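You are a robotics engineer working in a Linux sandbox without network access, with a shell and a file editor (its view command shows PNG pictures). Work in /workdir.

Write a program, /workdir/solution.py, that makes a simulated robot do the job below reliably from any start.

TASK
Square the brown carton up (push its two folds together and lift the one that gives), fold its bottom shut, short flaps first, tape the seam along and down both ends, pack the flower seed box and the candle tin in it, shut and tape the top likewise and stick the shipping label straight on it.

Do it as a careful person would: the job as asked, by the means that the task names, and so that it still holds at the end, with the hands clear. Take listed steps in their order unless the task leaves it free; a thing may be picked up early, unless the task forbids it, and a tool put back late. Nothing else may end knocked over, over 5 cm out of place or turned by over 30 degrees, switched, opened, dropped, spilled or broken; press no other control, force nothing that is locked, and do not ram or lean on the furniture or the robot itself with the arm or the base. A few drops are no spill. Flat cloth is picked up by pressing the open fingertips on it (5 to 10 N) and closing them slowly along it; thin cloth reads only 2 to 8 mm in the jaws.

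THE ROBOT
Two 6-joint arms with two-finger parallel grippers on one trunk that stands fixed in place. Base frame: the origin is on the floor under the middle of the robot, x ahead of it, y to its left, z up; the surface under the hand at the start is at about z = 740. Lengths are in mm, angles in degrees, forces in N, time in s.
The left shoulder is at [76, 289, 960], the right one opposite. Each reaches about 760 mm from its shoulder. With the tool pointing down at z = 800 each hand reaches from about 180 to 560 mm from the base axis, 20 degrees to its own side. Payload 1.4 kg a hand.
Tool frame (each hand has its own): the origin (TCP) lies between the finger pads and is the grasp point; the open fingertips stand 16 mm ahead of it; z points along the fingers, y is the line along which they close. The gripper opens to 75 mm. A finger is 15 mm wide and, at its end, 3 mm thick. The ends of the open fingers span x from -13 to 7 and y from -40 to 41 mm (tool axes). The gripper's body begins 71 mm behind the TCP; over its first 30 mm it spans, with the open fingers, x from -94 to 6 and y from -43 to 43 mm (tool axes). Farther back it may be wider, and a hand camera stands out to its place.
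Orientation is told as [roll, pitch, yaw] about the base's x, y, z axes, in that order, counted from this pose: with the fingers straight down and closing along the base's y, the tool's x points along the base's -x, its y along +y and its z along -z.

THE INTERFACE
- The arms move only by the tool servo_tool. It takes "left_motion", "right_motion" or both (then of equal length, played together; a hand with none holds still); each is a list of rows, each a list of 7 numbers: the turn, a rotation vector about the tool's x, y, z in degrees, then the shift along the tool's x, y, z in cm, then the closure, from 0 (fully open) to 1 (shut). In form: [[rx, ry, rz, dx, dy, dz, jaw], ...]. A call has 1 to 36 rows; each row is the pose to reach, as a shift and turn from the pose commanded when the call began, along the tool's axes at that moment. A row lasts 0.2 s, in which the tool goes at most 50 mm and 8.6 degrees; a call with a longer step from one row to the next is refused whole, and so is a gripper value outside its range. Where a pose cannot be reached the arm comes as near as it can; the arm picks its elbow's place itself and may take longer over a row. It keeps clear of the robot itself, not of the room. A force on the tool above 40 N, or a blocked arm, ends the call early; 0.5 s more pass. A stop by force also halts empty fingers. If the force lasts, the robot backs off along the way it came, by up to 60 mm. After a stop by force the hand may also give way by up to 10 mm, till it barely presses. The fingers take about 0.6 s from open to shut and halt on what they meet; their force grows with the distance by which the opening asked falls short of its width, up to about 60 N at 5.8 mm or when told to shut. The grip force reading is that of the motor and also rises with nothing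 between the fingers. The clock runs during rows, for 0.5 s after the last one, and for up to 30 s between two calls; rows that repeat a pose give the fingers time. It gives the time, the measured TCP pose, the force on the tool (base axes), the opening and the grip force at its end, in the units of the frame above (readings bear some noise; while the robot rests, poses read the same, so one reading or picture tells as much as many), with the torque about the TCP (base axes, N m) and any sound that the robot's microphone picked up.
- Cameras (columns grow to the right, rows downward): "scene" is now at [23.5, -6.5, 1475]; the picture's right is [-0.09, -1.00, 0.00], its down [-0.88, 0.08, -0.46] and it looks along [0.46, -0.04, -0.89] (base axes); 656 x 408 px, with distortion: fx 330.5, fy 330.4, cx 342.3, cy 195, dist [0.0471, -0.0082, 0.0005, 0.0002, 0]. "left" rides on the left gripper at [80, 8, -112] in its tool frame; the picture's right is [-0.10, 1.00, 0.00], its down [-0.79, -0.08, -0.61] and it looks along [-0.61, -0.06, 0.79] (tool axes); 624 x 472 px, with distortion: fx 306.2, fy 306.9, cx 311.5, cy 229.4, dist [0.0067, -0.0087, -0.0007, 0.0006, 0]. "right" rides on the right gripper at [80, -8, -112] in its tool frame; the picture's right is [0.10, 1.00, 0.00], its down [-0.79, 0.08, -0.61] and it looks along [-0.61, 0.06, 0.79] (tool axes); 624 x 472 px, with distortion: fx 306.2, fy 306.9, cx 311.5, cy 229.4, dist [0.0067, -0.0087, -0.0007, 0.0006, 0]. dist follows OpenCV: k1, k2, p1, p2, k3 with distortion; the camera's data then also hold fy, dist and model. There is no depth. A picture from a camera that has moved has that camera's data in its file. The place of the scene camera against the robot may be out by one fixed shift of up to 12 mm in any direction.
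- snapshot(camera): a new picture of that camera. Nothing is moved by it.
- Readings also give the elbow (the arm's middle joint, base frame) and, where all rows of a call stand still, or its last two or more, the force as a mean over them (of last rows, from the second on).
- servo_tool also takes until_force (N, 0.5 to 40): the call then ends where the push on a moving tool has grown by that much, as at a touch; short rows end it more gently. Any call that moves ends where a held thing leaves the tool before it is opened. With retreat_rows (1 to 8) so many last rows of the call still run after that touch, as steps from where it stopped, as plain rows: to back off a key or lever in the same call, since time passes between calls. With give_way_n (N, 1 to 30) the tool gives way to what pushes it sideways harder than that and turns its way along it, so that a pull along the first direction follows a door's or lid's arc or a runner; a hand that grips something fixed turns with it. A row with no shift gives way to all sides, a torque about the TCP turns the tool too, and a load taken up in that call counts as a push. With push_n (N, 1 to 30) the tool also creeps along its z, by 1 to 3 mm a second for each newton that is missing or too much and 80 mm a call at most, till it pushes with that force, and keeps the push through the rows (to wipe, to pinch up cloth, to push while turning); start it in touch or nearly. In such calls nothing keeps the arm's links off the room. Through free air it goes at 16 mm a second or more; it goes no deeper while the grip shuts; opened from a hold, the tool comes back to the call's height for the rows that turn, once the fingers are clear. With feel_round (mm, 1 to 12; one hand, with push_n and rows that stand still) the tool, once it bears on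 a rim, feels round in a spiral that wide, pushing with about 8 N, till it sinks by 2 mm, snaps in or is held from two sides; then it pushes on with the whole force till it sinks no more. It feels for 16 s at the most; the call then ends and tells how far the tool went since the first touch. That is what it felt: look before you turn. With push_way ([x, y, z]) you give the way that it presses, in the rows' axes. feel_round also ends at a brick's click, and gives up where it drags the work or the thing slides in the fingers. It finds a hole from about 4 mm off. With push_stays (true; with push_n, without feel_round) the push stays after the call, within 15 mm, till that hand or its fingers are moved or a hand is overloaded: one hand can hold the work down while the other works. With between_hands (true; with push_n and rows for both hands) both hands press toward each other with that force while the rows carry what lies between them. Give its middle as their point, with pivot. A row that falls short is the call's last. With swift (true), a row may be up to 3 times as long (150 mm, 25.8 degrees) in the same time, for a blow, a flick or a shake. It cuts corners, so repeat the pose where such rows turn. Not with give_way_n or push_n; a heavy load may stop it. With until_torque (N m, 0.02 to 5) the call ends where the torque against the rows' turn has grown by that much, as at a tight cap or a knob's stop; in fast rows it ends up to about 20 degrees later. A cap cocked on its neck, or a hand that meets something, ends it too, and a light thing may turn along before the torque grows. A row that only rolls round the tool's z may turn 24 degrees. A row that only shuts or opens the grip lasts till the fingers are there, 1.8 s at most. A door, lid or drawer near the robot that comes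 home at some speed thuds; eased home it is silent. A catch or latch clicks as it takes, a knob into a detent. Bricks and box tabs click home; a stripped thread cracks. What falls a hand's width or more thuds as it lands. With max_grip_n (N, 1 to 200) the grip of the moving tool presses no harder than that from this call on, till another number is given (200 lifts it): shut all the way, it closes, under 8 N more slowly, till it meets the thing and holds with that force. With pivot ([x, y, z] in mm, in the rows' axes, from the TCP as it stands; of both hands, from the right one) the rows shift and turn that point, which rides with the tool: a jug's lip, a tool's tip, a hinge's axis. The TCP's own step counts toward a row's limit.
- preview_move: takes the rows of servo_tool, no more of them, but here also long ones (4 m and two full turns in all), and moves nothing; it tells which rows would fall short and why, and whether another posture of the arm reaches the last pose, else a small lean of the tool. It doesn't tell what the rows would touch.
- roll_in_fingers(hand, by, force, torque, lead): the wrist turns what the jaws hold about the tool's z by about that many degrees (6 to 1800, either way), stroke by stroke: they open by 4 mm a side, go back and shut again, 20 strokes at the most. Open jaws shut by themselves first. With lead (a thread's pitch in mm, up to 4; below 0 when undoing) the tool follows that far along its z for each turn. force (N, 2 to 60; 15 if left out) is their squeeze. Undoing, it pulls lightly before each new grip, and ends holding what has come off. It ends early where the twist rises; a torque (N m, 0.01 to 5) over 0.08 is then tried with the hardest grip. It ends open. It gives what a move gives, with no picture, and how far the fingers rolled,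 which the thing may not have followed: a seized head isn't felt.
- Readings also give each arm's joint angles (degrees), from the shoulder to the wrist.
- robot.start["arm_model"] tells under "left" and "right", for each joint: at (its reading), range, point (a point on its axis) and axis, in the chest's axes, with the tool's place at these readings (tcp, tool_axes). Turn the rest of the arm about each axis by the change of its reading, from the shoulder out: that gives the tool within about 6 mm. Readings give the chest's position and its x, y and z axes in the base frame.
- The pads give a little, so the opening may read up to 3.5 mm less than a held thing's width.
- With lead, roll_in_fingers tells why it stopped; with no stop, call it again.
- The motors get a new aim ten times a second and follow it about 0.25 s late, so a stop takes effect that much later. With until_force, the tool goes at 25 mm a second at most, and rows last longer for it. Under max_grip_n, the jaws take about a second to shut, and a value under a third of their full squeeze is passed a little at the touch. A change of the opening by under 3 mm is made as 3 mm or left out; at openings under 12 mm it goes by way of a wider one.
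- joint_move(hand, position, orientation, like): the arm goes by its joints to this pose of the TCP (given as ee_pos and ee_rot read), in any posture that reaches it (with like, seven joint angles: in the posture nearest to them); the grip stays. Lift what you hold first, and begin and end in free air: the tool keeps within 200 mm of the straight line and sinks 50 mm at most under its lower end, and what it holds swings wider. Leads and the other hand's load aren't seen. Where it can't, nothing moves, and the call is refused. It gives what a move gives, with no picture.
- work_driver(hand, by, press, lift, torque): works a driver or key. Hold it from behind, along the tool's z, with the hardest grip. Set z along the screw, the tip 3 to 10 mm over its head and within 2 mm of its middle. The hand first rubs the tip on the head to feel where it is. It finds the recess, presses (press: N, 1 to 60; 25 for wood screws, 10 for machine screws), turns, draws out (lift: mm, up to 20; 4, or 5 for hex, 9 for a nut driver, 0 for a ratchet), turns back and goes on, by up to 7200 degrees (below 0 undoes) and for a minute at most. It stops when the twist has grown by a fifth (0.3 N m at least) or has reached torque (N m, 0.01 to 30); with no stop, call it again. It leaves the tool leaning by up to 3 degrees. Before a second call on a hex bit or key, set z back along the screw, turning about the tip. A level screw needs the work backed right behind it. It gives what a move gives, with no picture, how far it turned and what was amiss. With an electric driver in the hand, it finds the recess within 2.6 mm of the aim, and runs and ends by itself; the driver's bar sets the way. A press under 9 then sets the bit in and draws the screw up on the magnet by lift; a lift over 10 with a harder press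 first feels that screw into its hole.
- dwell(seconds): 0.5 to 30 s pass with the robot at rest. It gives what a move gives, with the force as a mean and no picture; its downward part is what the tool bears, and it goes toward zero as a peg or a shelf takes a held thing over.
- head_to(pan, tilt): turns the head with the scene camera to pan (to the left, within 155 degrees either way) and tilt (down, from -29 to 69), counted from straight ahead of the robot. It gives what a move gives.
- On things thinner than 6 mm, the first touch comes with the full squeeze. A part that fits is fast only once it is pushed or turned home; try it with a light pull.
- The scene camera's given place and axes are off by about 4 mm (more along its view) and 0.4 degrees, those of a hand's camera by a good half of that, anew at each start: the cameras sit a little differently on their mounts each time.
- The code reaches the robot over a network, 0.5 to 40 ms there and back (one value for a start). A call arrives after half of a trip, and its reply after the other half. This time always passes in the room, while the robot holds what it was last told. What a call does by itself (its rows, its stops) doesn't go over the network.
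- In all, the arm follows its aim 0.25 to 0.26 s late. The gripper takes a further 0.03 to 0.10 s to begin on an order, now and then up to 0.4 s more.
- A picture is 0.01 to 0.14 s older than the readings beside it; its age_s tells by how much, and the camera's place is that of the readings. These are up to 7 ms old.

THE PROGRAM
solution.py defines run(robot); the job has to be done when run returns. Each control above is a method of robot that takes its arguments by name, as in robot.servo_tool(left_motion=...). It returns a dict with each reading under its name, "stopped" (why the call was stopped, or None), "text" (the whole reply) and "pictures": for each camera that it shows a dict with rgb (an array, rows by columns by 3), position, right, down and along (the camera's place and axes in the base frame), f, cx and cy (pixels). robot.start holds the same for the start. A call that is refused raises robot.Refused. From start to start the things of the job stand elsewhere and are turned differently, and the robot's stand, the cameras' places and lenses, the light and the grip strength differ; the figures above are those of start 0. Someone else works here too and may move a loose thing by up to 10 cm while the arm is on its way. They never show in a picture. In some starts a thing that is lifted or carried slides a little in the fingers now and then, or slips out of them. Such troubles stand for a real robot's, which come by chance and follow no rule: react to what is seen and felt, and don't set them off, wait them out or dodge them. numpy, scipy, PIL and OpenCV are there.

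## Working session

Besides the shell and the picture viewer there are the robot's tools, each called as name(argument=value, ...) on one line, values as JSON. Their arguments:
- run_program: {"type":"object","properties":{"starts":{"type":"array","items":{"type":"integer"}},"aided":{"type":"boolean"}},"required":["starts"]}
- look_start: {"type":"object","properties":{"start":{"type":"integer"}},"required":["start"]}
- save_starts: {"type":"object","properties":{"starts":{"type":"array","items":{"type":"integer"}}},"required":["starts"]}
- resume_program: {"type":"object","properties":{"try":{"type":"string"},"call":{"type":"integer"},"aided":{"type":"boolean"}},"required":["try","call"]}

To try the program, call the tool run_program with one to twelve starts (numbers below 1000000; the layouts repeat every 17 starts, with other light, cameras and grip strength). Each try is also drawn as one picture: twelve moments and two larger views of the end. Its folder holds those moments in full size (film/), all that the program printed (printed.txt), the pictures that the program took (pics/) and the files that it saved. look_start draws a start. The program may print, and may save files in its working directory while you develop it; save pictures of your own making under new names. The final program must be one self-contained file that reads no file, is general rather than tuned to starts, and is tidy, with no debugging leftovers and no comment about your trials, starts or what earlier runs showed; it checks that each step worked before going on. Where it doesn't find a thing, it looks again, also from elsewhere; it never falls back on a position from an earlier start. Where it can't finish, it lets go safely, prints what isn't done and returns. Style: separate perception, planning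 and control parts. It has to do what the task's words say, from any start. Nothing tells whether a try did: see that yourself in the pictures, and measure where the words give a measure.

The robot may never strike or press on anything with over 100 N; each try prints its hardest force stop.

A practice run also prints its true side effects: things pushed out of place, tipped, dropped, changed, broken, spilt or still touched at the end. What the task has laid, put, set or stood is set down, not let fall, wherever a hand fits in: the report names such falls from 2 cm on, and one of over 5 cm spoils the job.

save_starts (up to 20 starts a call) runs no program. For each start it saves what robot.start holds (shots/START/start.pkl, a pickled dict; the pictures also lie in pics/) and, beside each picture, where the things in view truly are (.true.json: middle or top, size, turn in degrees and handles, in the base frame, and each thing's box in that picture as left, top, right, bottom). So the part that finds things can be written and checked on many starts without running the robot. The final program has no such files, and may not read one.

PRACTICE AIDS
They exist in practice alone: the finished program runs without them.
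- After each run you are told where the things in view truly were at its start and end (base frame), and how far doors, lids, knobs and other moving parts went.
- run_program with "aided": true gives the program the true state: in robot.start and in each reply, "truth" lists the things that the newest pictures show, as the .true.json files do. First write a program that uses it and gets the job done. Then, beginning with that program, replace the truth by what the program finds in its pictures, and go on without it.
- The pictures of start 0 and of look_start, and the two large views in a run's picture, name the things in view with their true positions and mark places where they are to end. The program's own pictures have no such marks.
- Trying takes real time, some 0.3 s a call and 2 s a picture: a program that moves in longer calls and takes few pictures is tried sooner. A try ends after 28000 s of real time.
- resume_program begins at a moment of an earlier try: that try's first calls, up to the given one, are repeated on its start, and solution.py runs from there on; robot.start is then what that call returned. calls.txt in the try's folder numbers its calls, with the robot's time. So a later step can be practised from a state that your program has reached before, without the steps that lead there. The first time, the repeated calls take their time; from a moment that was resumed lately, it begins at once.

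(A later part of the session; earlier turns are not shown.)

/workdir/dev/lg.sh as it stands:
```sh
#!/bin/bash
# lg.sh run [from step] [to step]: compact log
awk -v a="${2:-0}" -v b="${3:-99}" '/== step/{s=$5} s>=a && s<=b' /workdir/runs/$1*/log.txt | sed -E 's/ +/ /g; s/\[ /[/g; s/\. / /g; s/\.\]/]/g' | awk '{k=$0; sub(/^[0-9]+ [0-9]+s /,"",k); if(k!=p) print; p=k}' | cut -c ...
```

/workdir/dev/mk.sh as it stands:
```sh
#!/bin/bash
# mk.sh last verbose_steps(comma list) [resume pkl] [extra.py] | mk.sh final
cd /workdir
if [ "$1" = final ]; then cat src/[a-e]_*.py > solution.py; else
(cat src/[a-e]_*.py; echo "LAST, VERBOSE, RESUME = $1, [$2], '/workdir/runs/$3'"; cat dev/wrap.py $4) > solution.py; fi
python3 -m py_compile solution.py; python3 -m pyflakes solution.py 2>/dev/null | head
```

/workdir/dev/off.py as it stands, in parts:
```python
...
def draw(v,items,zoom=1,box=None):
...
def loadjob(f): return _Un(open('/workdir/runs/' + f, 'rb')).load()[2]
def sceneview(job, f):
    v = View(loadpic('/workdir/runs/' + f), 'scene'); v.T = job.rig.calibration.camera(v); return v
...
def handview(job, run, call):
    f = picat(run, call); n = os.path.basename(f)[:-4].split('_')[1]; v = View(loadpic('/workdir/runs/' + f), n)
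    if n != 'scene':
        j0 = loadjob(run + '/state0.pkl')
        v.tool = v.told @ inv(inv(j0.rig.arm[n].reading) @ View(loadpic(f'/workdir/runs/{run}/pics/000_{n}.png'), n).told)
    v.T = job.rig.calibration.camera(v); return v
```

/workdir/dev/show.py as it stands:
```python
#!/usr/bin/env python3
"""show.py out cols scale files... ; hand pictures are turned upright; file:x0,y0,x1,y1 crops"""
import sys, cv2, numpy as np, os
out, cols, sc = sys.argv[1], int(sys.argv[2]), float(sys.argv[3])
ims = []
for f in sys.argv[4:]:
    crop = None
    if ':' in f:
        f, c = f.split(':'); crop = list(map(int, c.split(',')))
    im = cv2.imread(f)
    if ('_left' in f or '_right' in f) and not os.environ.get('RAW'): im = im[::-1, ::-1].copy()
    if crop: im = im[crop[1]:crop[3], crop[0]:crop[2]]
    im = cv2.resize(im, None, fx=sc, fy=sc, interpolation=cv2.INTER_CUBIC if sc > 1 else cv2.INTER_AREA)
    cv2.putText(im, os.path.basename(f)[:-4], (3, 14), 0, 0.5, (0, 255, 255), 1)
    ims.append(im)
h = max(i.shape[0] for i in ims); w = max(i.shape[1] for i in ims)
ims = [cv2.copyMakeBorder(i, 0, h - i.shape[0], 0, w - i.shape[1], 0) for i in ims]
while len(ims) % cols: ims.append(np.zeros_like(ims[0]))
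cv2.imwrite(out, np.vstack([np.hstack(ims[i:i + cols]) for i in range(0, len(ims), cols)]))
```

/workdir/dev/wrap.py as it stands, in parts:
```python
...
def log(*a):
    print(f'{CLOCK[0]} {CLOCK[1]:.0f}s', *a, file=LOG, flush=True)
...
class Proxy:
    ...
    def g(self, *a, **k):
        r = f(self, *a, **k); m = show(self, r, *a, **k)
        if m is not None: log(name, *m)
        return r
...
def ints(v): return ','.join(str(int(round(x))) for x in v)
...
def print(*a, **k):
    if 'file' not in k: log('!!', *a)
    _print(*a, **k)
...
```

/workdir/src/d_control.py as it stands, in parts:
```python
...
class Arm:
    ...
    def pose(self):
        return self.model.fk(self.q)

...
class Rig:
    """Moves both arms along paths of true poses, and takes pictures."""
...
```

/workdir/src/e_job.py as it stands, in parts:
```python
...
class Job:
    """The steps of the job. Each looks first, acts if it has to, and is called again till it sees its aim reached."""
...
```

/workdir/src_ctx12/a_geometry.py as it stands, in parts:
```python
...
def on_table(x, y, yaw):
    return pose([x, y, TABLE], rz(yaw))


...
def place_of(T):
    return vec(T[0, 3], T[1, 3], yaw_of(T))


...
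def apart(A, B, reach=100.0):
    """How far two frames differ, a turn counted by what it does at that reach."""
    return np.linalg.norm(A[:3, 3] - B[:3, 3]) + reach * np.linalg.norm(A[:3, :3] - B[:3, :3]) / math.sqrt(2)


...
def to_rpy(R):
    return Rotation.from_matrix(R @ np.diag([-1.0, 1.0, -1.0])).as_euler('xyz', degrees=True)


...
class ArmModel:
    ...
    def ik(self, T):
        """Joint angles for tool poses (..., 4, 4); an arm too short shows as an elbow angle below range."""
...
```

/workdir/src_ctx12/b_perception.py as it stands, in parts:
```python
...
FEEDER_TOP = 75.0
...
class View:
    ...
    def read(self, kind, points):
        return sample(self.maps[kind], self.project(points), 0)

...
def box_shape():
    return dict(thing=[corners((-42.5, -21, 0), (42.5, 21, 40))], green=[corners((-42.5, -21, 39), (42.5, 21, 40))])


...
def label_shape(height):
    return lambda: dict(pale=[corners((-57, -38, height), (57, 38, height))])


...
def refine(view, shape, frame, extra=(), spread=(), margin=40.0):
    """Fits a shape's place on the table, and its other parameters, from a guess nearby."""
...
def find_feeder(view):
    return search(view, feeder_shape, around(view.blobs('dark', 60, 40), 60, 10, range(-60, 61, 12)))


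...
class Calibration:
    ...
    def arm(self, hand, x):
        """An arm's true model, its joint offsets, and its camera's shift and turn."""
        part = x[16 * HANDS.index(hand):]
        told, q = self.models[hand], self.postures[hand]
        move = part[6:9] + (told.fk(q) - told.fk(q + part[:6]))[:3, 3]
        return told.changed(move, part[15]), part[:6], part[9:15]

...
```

```bash
cd /workdir && dev/lg.sh 089_start55 9 9 | grep -v "insist" | tail -22
```

```text
349 452s PAD l -6,85,27 lag -2,-6,-2 ff 0,2,0 w42 | r -7,-31,6 lag -1,0,-1 ff -1,-2,-4 w26 | BB=88 BT=6 LB=90 RB=90 w=87 c[434, -56, 866] y-179 t90
351 453s PAD l -6,86,60 lag -2,1,-4 ff 0,0,0 w42 | r -8,-30,3 lag 0,-3,1 ff 0,0,-12 w12 | BB=90 BT=5 LB=90 RB=90 w=87 c[434, -55, 866] y-179 t90
353 455s PAD l -5,77,65 lag -2,2,-7 ff 0,0,0 w42 | r -8,-29,3 lag 0,-3,2 ff 0,0,-12 w10 | BB=90 BT=5 LB=90 RB=90 w=87 c[434, -54, 866] y-179 t90
355 456s PAD l -7,54,62 lag -1,6,-6 ff 0,-7,-2 w43 | r -8,-27,4 lag 1,-5,1 ff 0,5,-12 w10 | BB=90 BT=6 FB=17 LB=90 RB=90 w=87 c[434, -55, 866] y-179 t90
357 457s PAD l -7,49,60 lag 0,10,-5 ff 0,-6,-3 w43 | r -8,-28,3 lag 0,-4,1 ff 0,4,-12 w10 | BB=90 BT=6 FB=21 LB=90 RB=90 w=87 c[434, -56, 866] y-179 t90
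359 458s PAD l -7,50,60 lag -1,9,-5 ff 0,-5,-3 w42 | r -8,-28,3 lag 0,-4,1 ff 0,3,-12 w10 | BB=90 BT=6 FB=21 LB=90 RB=90 w=87 c[434, -56, 866] y-179 t90
361 459s PAD l -7,51,60 lag -1,8,-5 ff 0,-3,-3 w42 | r -8,-29,3 lag 0,-3,2 ff 0,2,-12 w10 | BB=90 BT=6 FB=20 LB=90 RB=90 w=87 c[434, -56, 866] y-179 t90
363 460s PAD l -7,51,54 lag -1,-5,-3 ff 0,-2,-4 w42 | r -8,-31,3 lag 0,-1,2 ff 0,2,-12 w10 | BB=90 BT=7 FB=20 FT=-2 LB=90 RB=90 w=87 c[434, -58, 866] y-179 t90
365 461s PAD l -7,50,50 lag -1,-4,0 ff 0,-3,-5 w42 | r -8,-31,3 lag 0,-1,2 ff 0,2,-12 w10 | BB=90 BT=7 FB=22 FT=-2 LB=90 RB=90 w=87 c[434, -58, 866] y-179 t90
367 462s PAD l -7,49,51 lag -1,-4,-1 ff 0,-4,-5 w42 | r -8,-31,3 lag 0,-2,2 ff 0,3,-12 w10 | BB=90 BT=7 FB=22 FT=-2 LB=90 RB=90 w=87 c[434, -58, 866] y-179 t90
369 463s PAD l -7,49,50 lag -1,-4,0 ff 0,-5,-5 w43 | r -8,-31,3 lag 0,-2,1 ff 0,3,-12 w10 | BB=90 BT=7 FB=22 FT=-2 LB=90 RB=90 w=87 c[434, -58, 866] y-179 t90
371 464s PAD l -7,43,46 lag -1,-7,-8 ff 0,-3,-6 w42 | r -8,-31,3 lag 0,-1,2 ff 0,2,-12 w10 | BB=90 BT=7 FB=31 FT=-2 LB=90 RB=90 w=87 c[434, -58, 866] y-179 t90
373 466s PAD l -7,42,44 lag -1,-5,-7 ff 1,-4,-8 w42 | r -8,-31,3 lag 0,-2,1 ff 0,3,-12 w10 | BB=90 BT=7 FB=33 FT=-2 LB=90 RB=90 w=87 c[434, -58, 866] y-179 t90
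375 466s PAD l -6,37,39 lag -1,-1,-1 ff 2,-6,-9 w42 | r -8,-30,3 lag 0,-2,1 ff 0,4,-12 w10 | BB=90 BT=7 FB=41 FT=-2 LB=90 RB=90 w=87 c[434, -58, 866] y-179 t90
377 468s PAD l -5,29,20 lag -3,3,4 ff 2,-3,-10 w42 | r -8,-28,3 lag 0,-4,2 ff 0,2,-12 w10 | BB=90 BT=5 FB=68 LB=90 RB=90 w=87 c[434, -55, 866] y-179 t90
379 469s PAD l -6,29,20 lag -2,3,4 ff 1,-2,-10 w42 | r -8,-28,3 lag 0,-4,2 ff 0,2,-12 w10 | BB=90 BT=5 FB=68 LB=90 RB=90 w=87 c[434, -55, 866] y-179 t90
381 470s PAD l -7,29,20 lag -1,3,5 ff 0,-1,-9 w42 | r -8,-30,3 lag 0,-2,1 ff 0,1,-12 w10 | BB=90 BT=5 FB=68 LB=90 RB=90 w=87 c[434, -55, 866] y-179 t90
383 471s PAD l -8,31,19 lag 0,1,6 ff -1,0,-9 w42 | r -7,-30,3 lag -1,-2,1 ff 0,0,-12 w10 | BB=90 BT=5 FB=68 LB=90 RB=90 w=87 c[434, -55, 866] y-179 t90
385 472s PAD l -8,34,5 lag 0,-4,1 ff -1,3,-8 w24 | r -8,-31,3 lag 0,-1,2 ff 0,-2,-12 w10 | BB=90 BT=5 FB=83 LB=90 RB=90 w=87 c[434, -55, 866] y-179 t90
395 490s pic BB=52 FB=49 RB=89 w=87 c[436, -54, 866] y-179 t90
395 490s find carton [432.8 -131.8 0.8] [88 82 53 53] q0.91
395 490s !! end [395, 489.7]
```

```bash
cd /workdir && dev/lg.sh 089_start55 9 9 | grep -v "insist" | tail -37 | head -15; grep -n "def find_label" -A22 src/b_perception.py; dev/lg.sh 087_start48 16 16 | grep -v "pic " | cut -c1-150 | head -50
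```

```text
305 410s grip right 3.1
314 424s pic RB=88 w=87 c[433, -49, 866] y-179 t90
314 424s find carton [429.6 -127.7 0.7] [88 88 -2 1] q0.86
321 437s pic LB=88 RB=88 w=87 c[433, -49, 866] y-179 t90
321 437s refit q0.83 d2
329 440s PAD l -7,85,28 lag -1,1,-5 ff 0,0,0 w42 | r -7,-86,60 lag -1,-1,-3 ff 0,0,0 w42 | LB=88 RB=88 w=87 c[433, -49, 866] y-179 t90
331 441s PAD l -6,79,28 lag -2,0,-4 ff 0,0,0 w42 | r -8,-79,60 lag 0,0,-2 ff 0,0,0 w42 | LB=88 RB=88 w=87 c[434, -51, 866] y-179 t90
333 443s PAD l -8,77,29 lag 0,3,-4 ff 0,-6,0 w43 | r -8,-56,56 lag 0,-3,-1 ff 0,7,-2 w42 | BB=18 FB=5 LB=88 RB=88 w=87 c[434, -48, 866] y-179 t90
335 444s PAD l -7,77,29 lag -1,2,-4 ff 0,-5,0 w43 | r -8,-43,50 lag 1,-2,0 ff 0,6,-4 w42 | BB=34 FB=5 LB=88 RB=88 w=87 c[434, -48, 866] y-179 t90
337 445s PAD l -7,77,29 lag -1,2,-4 ff 0,-4,0 w43 | r -9,-30,38 lag 1,-6,0 ff 0,4,-5 w42 | BB=53 FB=5 LB=88 RB=89 w=87 c[434, -48, 866] y-179 t90
339 446s PAD l -7,78,28 lag -1,1,-4 ff 0,-3,0 w43 | r -9,-31,37 lag 1,-5,0 ff 0,3,-5 w42 | BB=54 FB=4 LB=88 RB=89 w=87 c[434, -49, 866] y-179 t90
341 447s PAD l -7,78,28 lag -1,1,-4 ff 0,-2,0 w42 | r -9,-31,37 lag 1,-5,0 ff -1,2,-5 w42 | BB=54 FB=4 LB=88 RB=89 w=87 c[434, -49, 866] y-179 t90
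343 448s PAD l -7,78,28 lag -1,1,-4 ff 0,-1,0 w42 | r -9,-32,37 lag 1,-4,1 ff -1,2,-4 w42 | BB=54 FB=3 LB=88 RB=89 w=87 c[434, -49, 866] y-179 t90
345 450s PAD l -6,80,28 lag -2,-1,-3 ff 0,0,0 w42 | r -8,-28,27 lag 0,-4,-2 ff -1,0,-5 w42 | BB=66 FB=2 LB=88 RB=89 w=87 c[434, -49, 866] y-179 t90
347 451s PAD l -6,80,28 lag -2,-1,-3 ff 0,0,0 w42 | r -8,-28,26 lag 0,-3,-2 ff -1,0,-5 w42 | BB=66 FB=2 LB=88 RB=89 w=87 c[434, -49, 866] y-179 t90
326:def find_label(view, feeder):
327-    """The feeder's frame as a hand's camera sees it from near by; the label's size tells its height."""
328-    def shape(rise):
329-        return label_shape(FEEDER_TOP + rise)()
330-
331-    seen = Seen(feeder, (0,), 0)
332-    for _ in range(2):
333-        seen = refine(view, shape, seen.frame, seen.extra, (8,))
334-    return shift(0, 0, seen.extra[0]) @ seen.frame if seen.quality > 0.6 and abs(seen.extra[0]) < 20 else feeder
335-
336-
337-def find_roller(view, empty, gun):
338-    """How far the upright gun's roller is from where that frame puts it, or None; empty is the same view without it."""
339-    view.hidden |= (cv2.dilate(empty.maps['card'], np.ones((3, 3))) > 0) & (np.abs(view.tones - empty.tones).max(0) < 0.22)
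340-    roller = apply(gun, ROLLER)
341-    sight = pose(roller, aim(roller - view.T[:3, 3], gun[:3, 2]))
342-    tape = [np.vstack([cylinder(*ROLLER[:2], 12, 5, 53), cylinder(115, -15, 1, 5, 53)]), gun_shape()['card'][0]]
343-    layers = dict(card=[apply(inv(sight) @ gun, solid) for solid in tape])
344-    match = Match(view, lambda: layers, sight, 50)
345-    frames = [sight @ shift(x, y, 0) for x in range(-40, 41, 5) for y in range(-25, 26, 5)]
346-    seen = refine(view, lambda: layers, max(frames, key=lambda frame: match.score(layers, frame)))
347-    return seen.frame[:3, 3] - roller if seen.quality > 0.3 else None
348-
1161 1193s == step 16 stick the label on
1161 1193s find carton [426.7 -111.8 13.7] [93 89 79 84] q0.95
1161 1193s find shipping label [657.1 17.5 -4.6] [] q0.94 true [657 19 -95]
1167 1204s refit q0.87 d8
1167 1204s approach right shipping label [660.8 24.1 -4.7]
1169 1205s label [654.3 21.7 -4.9] z 5.1
1181 1214s grip right 0.0
1186 1226s find carton [426.1 -112.1 13.7] [93 90 75 84] q0.96
1272 1298s find carton [427.2 -112.1 13.6] [93 88 88 85] q0.95
1272 1298s find shipping label [657.1 17.4 -4.6] [] q0.94 true [657 19 -95]
1282 1310s refit q0.82 d10
1282 1310s approach right shipping label [661.8 25 -4.9]
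1284 1311s label [654.3 22.6 -5 ] z 5.0
1296 1319s grip right 0.0
1301 1331s find carton [426.5 -112.6 13.8] [93 91 76 84] q0.96
1377 1398s find carton [426.8 -112.7 13.7] [93 89 76 84] q0.96
1377 1398s find shipping label [657.5 17.2 -4.3] [] q0.93 true [657 19 -95]
1387 1410s refit q0.84 d9
1387 1410s approach right shipping label [663 23.5 -4.9]
1389 1411s label [655 21 -5] z 5.9
1397 1418s grip right 0.5
1402 1430s find carton [426.7 -112.6 13.9] [93 91 76 85] q0.96
1486 1500s find carton [432.5 -111.3 13.7] [93 89 76 85] q0.69
1486 1500s !! end [1486, 1499.8]
```

```bash
cd /workdir && cat > dev/x_label.py <<'EOF'
_grip = Rig.grip
def grip(g, hand, f):
    g.robot.snapshot(camera=hand); g.robot.snapshot(camera='scene')
    r = _grip(g, hand, f)
    g.robot.snapshot(camera=hand)
    log('q', ints(g.arm[hand].q), 'rpy', to_rpy(g.arm[hand].pose[:3, :3]), g.arm[hand].pose[:3, 3])
    return r
Rig.grip = grip
def attempt(self, step):
    step(); hand = self.label_hand[0]; log(self.label_hand, self.rig.arm[hand].width); self.rig.robot.snapshot(camera=hand); self.rig.robot.snapshot(camera='scene'); return True
Job.attempt = attempt
EOF
dev/mk.sh 17 "16" 087_start48/state16.pkl dev/x_label.py
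```

```text
(no output)
```

resume_program(try="087_start48", call=1161, aided=true)

```text
start 48: the program ran to its end; ended at 1220 s after 27 calls; force stops 0; side effects: none; picture: runs/090_start48/film.png
truly, at the start (base frame, mm): flower seed box middle [502.0, 65.0, 760.0], turned -51.0 degrees; brown carton inside top [506.0, -318.0, 818.0], turned -115.0 degrees; candle tin middle [425.0, -84.0, 761.0], turned -43.0 degrees; shipping label middle [657.0, 19.0, 815.0], turned -95.0 degrees; brown carton front bottom flap middle [466.0, -300.0, 742.0], turned to 0.0 degrees (shut 90.0, open 0.0); brown carton left bottom flap middle [484.0, -270.0, 748.0], turned to 0.0 degrees (shut 90.0, open 0.0); brown carton back bottom flap middle [404.0, -436.0, 751.0], turned to 0.0 degrees (shut 90.0, open 0.0); brown carton right bottom flap middle [393.0, -470.0, 744.0], turned to -0.0 degrees (shut 90.0, open 0.0); brown carton left wall middle [561.0, -305.0, 748.0], turned to 2.0 degrees (shut 90.0, open 0.0); brown carton back wall middle [484.0, -473.0, 751.0], turned to 178.0 degrees (shut 90.0, open 0.0); spare tape roll middle [485.0, 255.0, 764.0], turned -90.0 degrees; brown carton left top flap middle [639.0, -340.0, 748.0], turned to 0.0 degrees (shut 90.0, open 0.0); brown carton front top flap middle [628.0, -374.0, 742.0], turned to 0.0 degrees (shut 90.0, open 0.0); brown carton back top flap middle [565.0, -510.0, 751.0], turned to 0.0 degrees (shut 90.0, open 0.0)
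truly, at the end (base frame, mm): flower seed box middle [443.0, -154.0, 767.0], turned -168.0 degrees; candle tin middle [414.0, -94.0, 766.0], turned 136.0 degrees; shipping label middle [657.0, 19.0, 815.0], turned -95.0 degrees; brown carton left top flap middle [501.0, -94.0, 839.0], turned to 90.0 degrees (shut 90.0, open 0.0); brown carton left wall middle [538.0, -83.0, 792.0], turned to 87.9 degrees (shut 90.0, open 0.0); brown carton back top flap middle [418.0, -74.0, 843.0], turned to 90.3 degrees (shut 90.0, open 0.0); label feeder middle [683.0, 17.0, 777.0], turned -95.0 degrees; brown carton back wall middle [408.0, -37.0, 792.0], turned to 92.1 degrees (shut 90.0, open 0.0); brown carton front top flap middle [442.0, -147.0, 843.0], turned to 90.3 degrees (shut 90.0, open 0.0); brown carton left bottom flap middle [501.0, -94.0, 745.0], turned to 89.7 degrees (shut 90.0, open 0.0); brown carton back bottom flap middle [418.0, -74.0, 742.0], turned to 90.0 degrees (shut 90.0, open 0.0); brown carton right top flap middle [358.0, -128.0, 839.0], turned to 90.0 degrees (shut 90.0, open 0.0); spare tape roll middle [485.0, 255.0, 764.0], turned -90.0 degrees; brown carton front bottom flap middle [442.0, -147.0, 742.0], turned to 90.0 degrees (shut 90.0, open 0.0); spare printer roll middle [705.0, 225.0, 780.0], turned -90.0 degrees; brown carton right wall middle [321.0, -138.0, 792.0], turned to 87.9 degrees (shut 90.0, open 0.0)
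truly, parts that move: brown carton front bottom flap turns from 90 (shut) to 0 (open) degrees: 0 at the start, -1.1 to 90.3 on the way, 90 at the end; brown carton left bottom flap turns from 90 (shut) to 0 (open) degrees: 0 at the start, 0 to 145.5 on the way, 89.7 at the end; brown carton back bottom flap turns from 90 (shut) to 0 (open) degrees: 0 at the start, -12.7 to 90.3 on the way, 90 at the end; brown carton right bottom flap turns from 90 (shut) to 0 (open) degrees: -0 at the start, -0 to 143.8 on the way, 89.7 at the end; brown carton left wall turns from 90 (shut) to 0 (open) degrees: 2 at the start, 2 to 135 on the way, 87.9 at the end; brown carton back wall turns from 90 (shut) to 0 (open) degrees: 178 at the start, 45 to 178 on the way, 92.1 at the end; brown carton left top flap turns from 90 (shut) to 0 (open) degrees: 0 at the start, 0 to 143.4 on the way, 90 at the end; brown carton front top flap turns from 90 (shut) to 0 (open) degrees: 0 at the start, -0.3 to 90.3 on the way, 90.3 at the end
[16:1161] end [1188, 1219.9]
```

```bash
cd /workdir && dev/lg.sh 090_start48 16 16 | grep -v "pic " | tail -22; ls runs/090_start48/pics/*.png
```

```text
1161 1193s == step 16 stick the label on
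1162 1193s find carton [426.8 -112.1 13.8] [93 90 90 85] q0.95
1162 1193s find shipping label [656.9 17.5 -4.7] [] q0.93 true [657 19 -95]
1164 1202s play R 579,28,884 lag -2,-4,-4 F -3,-2,0 |
1166 1202s play R 576,23,881 lag 1,1,-1 F 1,1,1 |
1169 1204s refit q0.88 d8
1169 1204s approach right shipping label [661.1 23.6 -4.5]
1171 1206s label [655 21.6 -5 ] z 4.7
1173 1207s play R 583,27,814 lag 4,1,6 F 0,1,1 |
1175 1208s play R 585,25,815 lag 1,2,5 F -2,-2,0 |
1177 1209s play R 588,28,819 lag -1,0,0 F 0,0,0 |
1179 1210s play R 606,30,831 lag 4,-5,-13 F -9,-3,4 |
1183 1214s grip right 0.0
1184 1214s q 44,70,58,-2,133,-63 rpy [-64.1 -0.5 84.6] [603.6 25.3 834.8]
1186 1220s play R 563,32,944 lag -3,-2,-2 F -1,-2,0 |
1186 1220s ('right', (-1, 0)) 0.0
1188 1220s !! end [1188, 1219.9]
runs/090_start48/pics/1219_scene.png
runs/090_start48/pics/1220_scene.png
runs/090_start48/pics/1227_right.png
runs/090_start48/pics/1229_right.png
runs/090_start48/pics/1238_right.png
runs/090_start48/pics/1239_scene.png
runs/090_start48/pics/1242_right.png
runs/090_start48/pics/1245_right.png
runs/090_start48/pics/1246_scene.png
```

```bash
cd /workdir && P=runs/090_start48/pics; python3 dev/show.py tmp/a.png 2 0.8 $P/1229_right.png $P/1238_right.png $P/1242_right.png $P/1239_scene.png
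```

```text
(no output)
```

View /workdir/tmp/a.png

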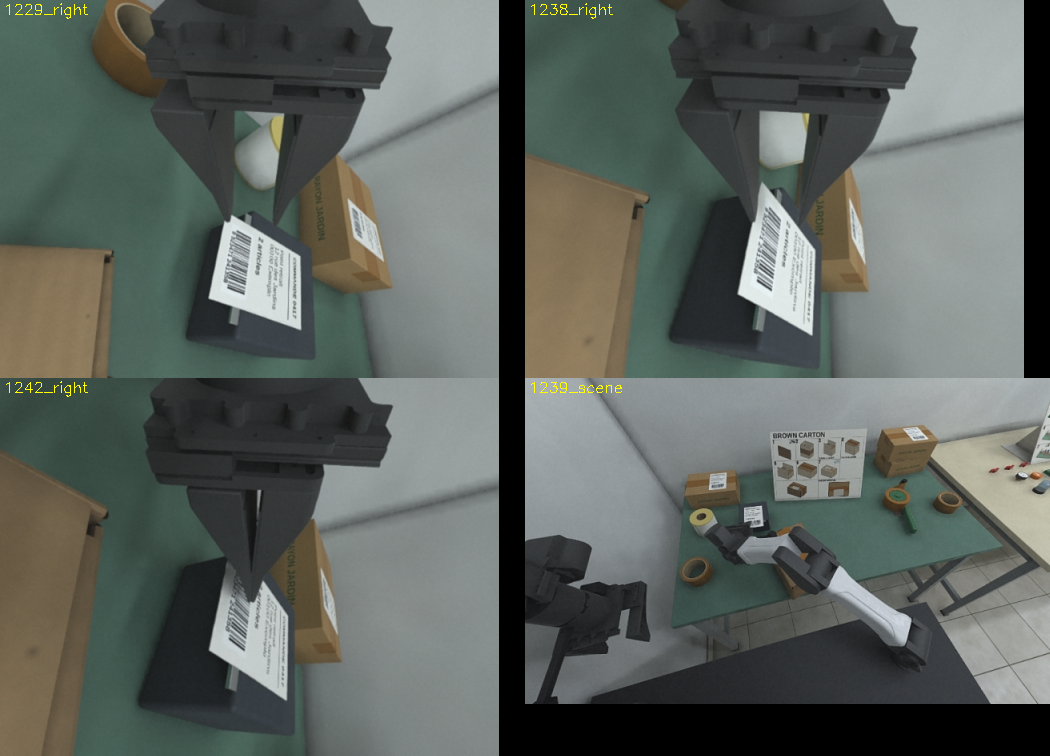

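```bash
cd /workdir && for d in runs/0[6-8]*; do awk '/== step/{s=$5} s==16 && / grip /{printf "%s ", $5}' $d/log.txt 2>/dev/null; done; echo; sed -n 196,325p src/b_perception.py; grep -n "def feeder_shape" -A12 src/b_perception.py;  grep -n "def label_shape" -A4 src/b_perception.py
```

```text
0.3 0.4 0.3 2.2 0.3 6.5 0.5 0.3 0.4 0.2 0.3 0.3 0.4 0.4 0.8 0.4 0.6 0.3 0.0 0.0 0.5 0.3 0.3 0.3 
        span = np.clip(px.max(0), self.low + 7, size - 1) - self.low
        self.zoom = min(4.0, 420 / span.max())
        warp = np.c_[self.zoom * np.eye(2), -self.zoom * self.low]
        size = tuple(int(n) for n in span * self.zoom)
        self.maps = {kind: cv2.warpAffine(view.maps[kind], warp, size) for kind in layers}

    def masks(self, layers, frame):
        for kind, solids in layers.items():
            mask = np.zeros(self.maps[kind].shape, np.uint8)
            px = (self.view.project(apply(frame, np.vstack(solids))) - self.low) * self.zoom * 16
            for outline in np.split(px.clip(-1e6, 1e6).astype(np.int32), np.cumsum([len(s) for s in solids[:-1]])):
                cv2.fillConvexPoly(mask, cv2.convexHull(outline), 1, shift=4)
            yield self.maps[kind], mask

    def score(self, layers, frame):
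        return sum(cv2.mean(image, mask)[0] * cv2.countNonZero(mask) for image, mask in self.masks(layers, frame))

    def share_seen(self, layers, frame):
        image, mask = next(self.masks(layers, frame))
        return np.count_nonzero(image[mask > 0]) / max(cv2.countNonZero(mask), 1)

    def quality(self, layers, frame):
        """Near 1 where the shape's first layer is filled and the picture shows no more of that kind round it."""
        inside, rims = [], []
        for image, mask in self.masks(layers, frame):
            rim = cv2.dilate(mask, np.ones((15, 15), np.uint8)) - cv2.dilate(mask, np.ones((5, 5), np.uint8))
            seen = (image != 0).astype(np.uint8)
            enough = cv2.countNonZero(mask & seen) > 0.3 * max(cv2.countNonZero(mask), 50)
            inside.append(cv2.mean(image, mask & seen)[0] if enough else -1)
            rims.append(cv2.mean(image, rim & seen)[0])
        return 0.5 * inside[0] + 0.2 * np.mean(inside) - 0.3 * rims[0]


class Seen:
    """A shape as it was found: its frame, its other parameters, how well it fits and how many pixels it explains."""

    def __init__(self, frame, extra, quality, pixels=0.0):
        self.frame, self.extra, self.quality, self.pixels = frame, extra, quality, pixels


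def refine(view, shape, frame, extra=(), spread=(), margin=40.0):
    """Fits a shape's place on the table, and its other parameters, from a guess nearby."""
    start, scale = np.r_[0.0, 0.0, 0.0, extra], np.r_[8.0, 8.0, 5.0, spread]
    match = Match(view, lambda: shape(*extra), frame, margin)
    fixed = shape(*extra)
    weight = 0.001 * max(match.score(fixed, frame), 1.0)

    def state(y):
        x = start + y * scale
        return shape(*x[3:]) if len(extra) else fixed, frame @ pose((x[0], x[1], 0), rz(x[2]))

    y = np.zeros(len(start))
    for width in (1.5, -0.5):
        y = minimize(lambda y: weight * (y[3:] @ y[3:]) - match.score(*state(y)), y, method='Nelder-Mead',
                     options=dict(initial_simplex=y + np.vstack([0 * y, width * np.eye(len(y))]),
                                  xatol=0.03, fatol=np.inf, maxfev=60 * len(y))).x
    return Seen(state(y)[1], (start + y * scale)[3:], match.quality(*state(y)), match.score(*state(y)) / match.zoom ** 2)


def probes(solids):
    """Points spread through convex solids."""
    points = []
    for solid in solids:
        outer = solid[::len(solid) // 8]
        between = (outer + np.roll(outer, 3, 0)) / 2
        points += [solid.mean(0) + share * (p - solid.mean(0)) for p, share in ((outer, 0.85), (outer, 0.45), (between, 0.8))]
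    return np.vstack(points)


def promise(view, layers, frames):
    """A quick score of a shape in each of many frames."""
    return sum(view.read(kind, probes(solids) @ frames[:, :3, :3].transpose(0, 2, 1) + frames[:, None, :3, 3]).mean(1)
               for kind, solids in layers.items())


def search(view, shape, frames):
    """The best fit of a shape, starting from the most promising of these frames."""
    layers, frames = shape(), np.array(frames).reshape(-1, 4, 4)
    if not len(frames):
        return Seen(None, (), -1.0)
    tries = []
    for i in np.argsort(-promise(view, layers, frames))[:400]:
        if len(tries) < 3 and all(apart(frames[i], frame, 60) > 35 for frame in tries):
            tries.append(frames[i])
    best = max((refine(view, shape, frame) for frame in tries), key=lambda seen: seen.quality)
    return refine(view, shape, best.frame)


def around(places, reach, step, yaws):
    """Frames on the table in a grid round each place."""
    k = np.arange(-reach, reach + 1, step)
    turns = [on_table(0, 0, yaw) for yaw in yaws]
    return [shift(p[0] + x, p[1] + y, 0) @ turn for p in places for x in k for y in k for turn in turns]


def find_carton(view, shape, near, yaws, extra, spread):
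    """The opened carton near a frame; its outlines at different yaws are alike, so several are fitted."""
    layers = shape(*extra)
    match = Match(view, lambda: layers, near, 200)
    tries = []
    for yaw in yaws:
        frames = np.array(around([near[:3, 3]], 156, 12, [yaw]))
        tries.append(max(frames[np.argsort(-promise(view, layers, frames))[:15]], key=lambda frame: match.score(layers, frame)))
    tries = sorted(tries, key=lambda frame: -match.score(layers, frame))[:3]
    fits = [refine(view, shape, refine(view, lambda: layers, frame).frame, extra, spread) for frame in tries]
    best = max(fits, key=lambda seen: seen.pixels)
    return refine(view, shape, best.frame, best.extra, spread)


def find_box(view):
    return search(view, box_shape, around(view.blobs('green', 40, 30), 8, 8, range(0, 180, 15)))


def find_tin(view):
    return search(view, tin_shape, around(view.blobs('yellow', 36, 22), 8, 8, [0]))


def find_gun(view):
    cores = around(view.blobs('green', 54, 35), 6, 6, range(-90, 91, 6))
    return search(view, gun_shape, [frame @ shift(-39, -8, 0) for frame in cores])


def find_spare_roll(view):
    return search(view, spare_roll_shape, around([p for p in view.blobs('card', 24, 30) if p[0] < 600 and p[1] > 150], 30, 10, [0]))


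def find_feeder(view):
    return search(view, feeder_shape, around(view.blobs('dark', 60, 40), 60, 10, range(-60, 61, 12)))


180:def feeder_shape():
181-    """The label on its feeder, in the label's frame; it overhangs toward -x."""
182-    return dict(pale=label_shape(FEEDER_TOP)()['pale'], thing=[corners((-33, -60, 0), (85, 60, FEEDER_TOP))],
183-                dark=[corners((-30, side * 41, FEEDER_TOP), (85, side * 60, FEEDER_TOP)) for side in (-1, 1)])
184-
185-
186-class Match:
187-    """Scores a shape against a part of a picture."""
188-
189-    def __init__(self, view, shape, frame, margin):
190-        self.view = view
191-        layers = shape()
192-        points = apply(frame, np.vstack([solid for solids in layers.values() for solid in solids]))
176:def label_shape(height):
177-    return lambda: dict(pale=[corners((-57, -38, height), (57, 38, height))])
178-
179-
180-def feeder_shape():
```

```bash
cd /workdir && cat > tmp/t.py <<'EOF'
exec(open('/workdir/dev/off.py').read())
for run in sorted(glob.glob('runs/08[5-7]*/state16.pkl')):
    run=run.split('/')[1]; job=loadjob(run+'/state16.pkl')
    fs=sorted(glob.glob(f'runs/{run}/pics/*scene.png'),key=lambda f:int(os.path.basename(f).split('_')[0]))[-(10 if '48' in run else 4):]
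    out=[]
    for f in fs:
        v=sceneview(job,f[5:]); s=label_shape(FEEDER_TOP); r=refine(v,s,job.feeder); r2=find_feeder(v)
        out.append('%.2f/%.0f/%.2f'%(r.quality,apart(r.frame,job.feeder),r2.quality))
    print(run,*out)
EOF
python3 tmp/t.py
```

```text
085_start44 0.95/1/0.93 0.60/239/0.36 0.89/298/0.51 0.58/240/0.53
085_start47 0.94/65/0.92 -0.70/267/0.45 -0.70/267/0.46 -0.70/267/0.02
087_start48 0.96/3/0.94 0.96/3/0.93 0.96/3/0.93 0.96/3/0.94 0.96/3/0.93 0.96/3/0.93 0.96/3/0.93 -0.70/263/0.42 -0.70/263/0.46 -0.70/263/0.30
087_start49 0.95/1/0.92 -0.70/324/-0.13 -0.70/284/0.54 -0.70/284/0.52
087_start51 0.93/3/0.90 -0.70/296/-0.13 -0.70/296/0.47 -0.70/296/-0.01
087_start57 0.94/1/0.92 -0.70/269/0.48 0.80/174/0.44 -0.70/269/0.45
```

```bash
cd /workdir && dev/lg.sh 087_start55 9 9 | grep -v "insist\|refit" | tail -32 | cut -c1-170; sed -n 95,135p src/b_perception.py | grep -n "def standing_shape" ; grep -n "def standing_shape" -A22 src/b_perception.py
```

```text
374 478s grip right 3.1
383 489s pic BB=45 FB=12 RB=88 w=88 c[433, -56, 866] y-180 t90
383 489s find carton [429.3 -134.4 0.2] [89 84 11 53] q0.88
390 500s pic BB=45 FB=12 LB=88 RB=88 w=88 c[433, -56, 866] y-180 t90
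445 536s pic BB=52 RB=89 w=88 c[437, -94, 866] y178 t90
445 536s find carton [430 -172 -2] [88 84 20 52] q0.88
453 550s settle ('left', '325,-96,886', 'lag', '-27,30,-67', '51,16,121,-25,84,45') ('right', '320,-241,886', 'lag', '16,-3,12', '-11,-6,146,18,45,-14')
453 550s !! trouble: the left hand is held up by something
466 566s pic BB=52 RB=88 w=89 c[430, -114, 866] y-162 t90
466 566s find carton [450.9 -188.8 18.2] [90 87 21 51] q0.89
474 580s settle ('left', '326,-153,886', 'lag', '-13,18,-49', '62,23,109,-12,109,64') ('right', '371,-292,886', 'lag', '4,2,3', '-18,21,111,53,40,-54')
474 580s !! trouble: the left hand is held up by something
487 595s pic BB=52 RB=88 w=89 c[442, -121, 866] y-165 t90
487 595s find carton [459.4 -197.4 15.1] [90 81 16 51] q0.87
496 604s pic BB=52 FB=15 LB=87 RB=88 w=89 c[442, -121, 866] y-165 t90
500 610s grip right 3.1
509 621s pic BB=52 FB=15 RB=88 w=89 c[432, -54, 866] y-180 t90
509 621s find carton [429.9 -132.7 0.5] [90 80 14 53] q0.88
516 632s pic BB=52 FB=15 LB=87 RB=88 w=89 c[432, -54, 866] y-180 t90
571 668s pic BB=53 FB=22 RB=89 w=88 c[434, -73, 866] y-178 t90
571 668s find carton [433 -151.9 1.8] [89 83 24 59] q0.87
579 682s settle ('left', '323,-82,886', 'lag', '-12,11,-20', '51,15,125,-19,88,48') ('right', '328,-228,886', 'lag', '-9,-7,-22', '-8,-6,142,14,41,-12')
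579 682s !! trouble: the right hand is held up by something
592 699s pic BB=53 RB=90 w=87 c[411, -65, 866] y-172 t90
592 699s find carton [417.2 -143.1 8 ] [88 83 51 53] q0.87
600 712s settle ('left', '301,-86,886', 'lag', '6,-6,14', '57,14,130,-15,96,54') ('right', '321,-230,886', 'lag', '-3,-9,-15', '-9,-2,138,24,37,-23')
600 712s !! trouble: the right hand is held up by something
613 730s pic BB=53 FB=47 RB=88 w=88 c[413, -63, 866] y-172 t90
613 730s find carton [419.2 -141.3 7.6] [89 81 51 53] q0.87
621 744s settle ('left', '303,-83,886', 'lag', '4,-5,8', '56,13,130,-15,96,53') ('right', '322,-228,886', 'lag', '-2,-7,-10', '-8,-2,139,23,39,-22')
621 744s !! trouble: the right hand is held up by something
633 761s !! not done: fold the bottom shut
143:def standing_shape(taped):
144-    """The carton with its tube upright, on open flaps or on its taped bottom; x along the seam."""
145-    def shape(corner=90.0, short=0.0, left=0.0, right=0.0):
146-        solids = carton_solids(corner, (short, left, short, right), (90,) * 4 if taped else (0,) * 4)
147-        return dict(card=[solid + (CLOSED_END if taped else LONG_TIP) * Z for solid in solids])
148-    return shape
149-
150-
151-def tumbled_shape():
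152-    """The carton on an end wall, its open top toward -x; the frame lies under that wall's middle."""
153-    middle = pose((0, 0, (LONG + CARD) / 2), np.column_stack([Z, Y, -X]))
154-    return dict(card=[apply(middle, solid) for solid in carton_solids(90, (0,) * 4, (90,) * 4)])
155-
156-
157-def box_shape():
158-    return dict(thing=[corners((-42.5, -21, 0), (42.5, 21, 40))], green=[corners((-42.5, -21, 39), (42.5, 21, 40))])
159-
160-
161-def tin_shape():
162-    return dict(thing=[cylinder(0, 0, 27.5, 0, 42)], yellow=[cylinder(0, 0, 25, 41, 42)])
163-
164-
165-def spare_roll_shape():
```

```bash
cd /workdir && dev/lg.sh 087_start52 1 3 | grep -v "pic " | cut -c1-190 | head -60
```

```text
6 6s == step 1 calibrate
6 6s find carton [495.4 -262.9 -74.8] [] q0.95
52 66s find carton [495.3 -263.1 -74.8] [] q0.95
52 66s extended [1.2 -0.1 0.1] slllllrrrrr L [-0.6 0.2 0.4 2.6 -0.4 2 ] [-1.7 1.5 -2.8] -2.4 R [0.1 0 1 -3.1 0.1 -1.9] [-1.7 -1.4 1 ] -1.2 0.985
52 66s == step 2 plan the places
52 66s find carton [475.3 -265 -75 ] [] q0.94
52 66s find shipping label [673.6 48.2 -25.4] [] q0.93 true [673 47 -116]
52 66s find tape gun [519.6 -594 9.8] [] q0.70
52 66s find flower seed box [503.1 -57.9 35 ] [] q0.86 true [502 -58 -146]
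52 66s find candle tin [561.6 65.8 2.9] [] q0.81 true [560 66 85]
52 66s plan_places [[435, -115, -90], [400, -125, -90], [430, -130, 0], [395, -60, -90], [440, -130, 8]]
52 66s == step 3 set the flower seed box aside
52 66s find flower seed box [503.1 -57.9 35 ] [] q0.86 true [502 -58 -146]
52 66s best_grip left flower seed box 9.2
52 66s best_grip right flower seed box 14.9
63 98s refit q0.86 d54
72 106s refit q0.82 d7
72 106s approach left flower seed box [558.2 -59.4 32.3]
76 109s settle ('left', '542,-70,806', 'lag', '20,-17,15', '42,77,23,69,88,-108')
76 109s !! trouble: the left hand is held up by something
83 118s find flower seed box [555.7 -52.8 33.4] [] q0.89 true [555 -53 -147]
83 118s best_grip left flower seed box 8.3
83 118s best_grip right flower seed box 13.5
93 126s refit q0.69 d31
99 133s refit q0.75 d33
109 141s refit q0.70 d30
109 141s !! trouble: the flower seed box has been moved
116 148s find flower seed box [556 -52.8 33.5] [] q0.89 true [555 -53 -147]
116 148s best_grip left flower seed box 8.1
116 148s best_grip right flower seed box 13.4
124 155s refit q0.65 d36
135 165s refit q0.79 d40
140 172s refit q0.65 d38
140 172s !! trouble: the flower seed box has been moved
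147 179s find flower seed box [555.7 -52.6 34 ] [] q0.89 true [555 -53 -147]
147 179s best_grip left flower seed box 7.8
147 179s best_grip right flower seed box 13.5
157 187s refit q0.62 d41
163 193s refit q0.80 d45
169 200s refit q0.66 d36
169 200s !! trouble: the flower seed box has been moved
176 207s find flower seed box [555.5 -53 33.3] [] q0.89 true [555 -53 -147]
176 207s best_grip left flower seed box 8.4
176 207s best_grip right flower seed box 13.6
186 215s refit q0.70 d30
192 222s refit q0.76 d34
203 231s refit q0.61 d43
203 231s !! trouble: the flower seed box has been moved
209 238s !! not done: set the flower seed box aside
```

```bash
cd /workdir && ls runs/087_start52/pics/*left.png | sed 's/.*\///' | sort -n | tr '\n' ' '; cat > tmp/t.py <<'EOF'
exec(open('/workdir/dev/off.py').read())
job=loadjob('087_start52/state3.pkl')
fs=sorted(glob.glob(f'runs/087_start52/pics/*left.png'),key=lambda f:int(os.path.basename(f).split('_')[0]))[8:14]
ims=[]
for f in fs:
    v=handview(job,f[5:]); T=on_table(555,-53,33); r=refine(v,box_shape,T,margin=60); print(f[-14:],place_of(r.frame),round(r.quality,2),job.rig.left.told.ik(v.tool).round(), v.tool[:3,3])
    ims.append(draw(v,[(box_shape(),T)],.55))
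cv2.imwrite('tmp/a.png',np.vstack([np.hstack(ims[:3]),np.hstack(ims[3:])])[...,::-1])
EOF
grep -n "def handview" -A8 dev/off.py; python3 tmp/t.py
```

```text
000_left.png 012_left.png 017_left.png 021_left.png 026_left.png 031_left.png 076_left.png 087_left.png 111_left.png 118_left.png 129_left.png 145_left.png 157_left.png 163_left.png 181_left.png 188_left.png 194_left.png 212_left.png 219_left.png 230_left.png 50:def handview(job, run, call):
51-    f = picat(run, call); n = os.path.basename(f)[:-4].split('_')[1]; v = View(loadpic('/workdir/runs/' + f), n)
52-    if n != 'scene':
53-        j0 = loadjob(run + '/state0.pkl')
54-        v.tool = v.told @ inv(inv(j0.rig.arm[n].reading) @ View(loadpic(f'/workdir/runs/{run}/pics/000_{n}.png'), n).told)
55-    v.T = job.rig.calibration.camera(v); return vTraceback (most recent call last):
  File "/workdir/tmp/t.py", line 6, in <module>
    v=handview(job,f[5:]); T=on_table(555,-53,33); r=refine(v,box_shape,T,margin=60); print(f[-14:],place_of(r.frame),round(r.quality,2),job.rig.left.told.ik(v.tool).round(), v.tool[:3,3])
TypeError: handview() missing 1 required positional argument: 'call'
```

```bash
cd /workdir && cat > tmp/t.py <<'EOF'
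exec(open('/workdir/dev/off.py').read())
job=loadjob('087_start52/state3.pkl')
ims=[]
for c in (111,118,129,145,157,163):
    picat=lambda r,c: f'{r}/pics/{c}_left.png'
    v=handview(job,'087_start52',c); T=on_table(555,-53,33); r=refine(v,box_shape,T,margin=60); print(c,place_of(r.frame),round(r.quality,2),job.rig.left.told.ik(v.tool).round(), v.tool[:3,3])
    ims.append(draw(v,[(box_shape(),T)],.55))
cv2.imwrite('tmp/a.png',np.vstack([np.hstack(ims[:3]),np.hstack(ims[3:])])[...,::-1])
EOF
python3 tmp/t.py
```

```text
111 [530.1 -67.3  33.9] 0.69 [ 47.  66.  42.  47. 138.  74.] [530.7 -70.9 842.9]
118 [556.8 -49.1  32.9] 0.73 [ 51.  67.  41.  52. 139.  80.] [503.3 -86.2 837.6]
129 [532.4 -65.7  34.4] 0.7 [ 47.  67.  41.  48. 138.  75.] [531.8 -67.8 843.2]
145 [525.7 -70.6  34.1] 0.66 [ 47.  68.  41.  49. 138.  74.] [529.4 -69.3 838. ]
157 [558.2 -48.2  33.6] 0.75 [ 51.  67.  41.  53. 139.  80.] [499.3 -90.2 842.2]
163 [527.4 -68.4  35.1] 0.65 [ 47.  66.  44.  45. 138.  73.] [532.1 -65.9 837.3]
```

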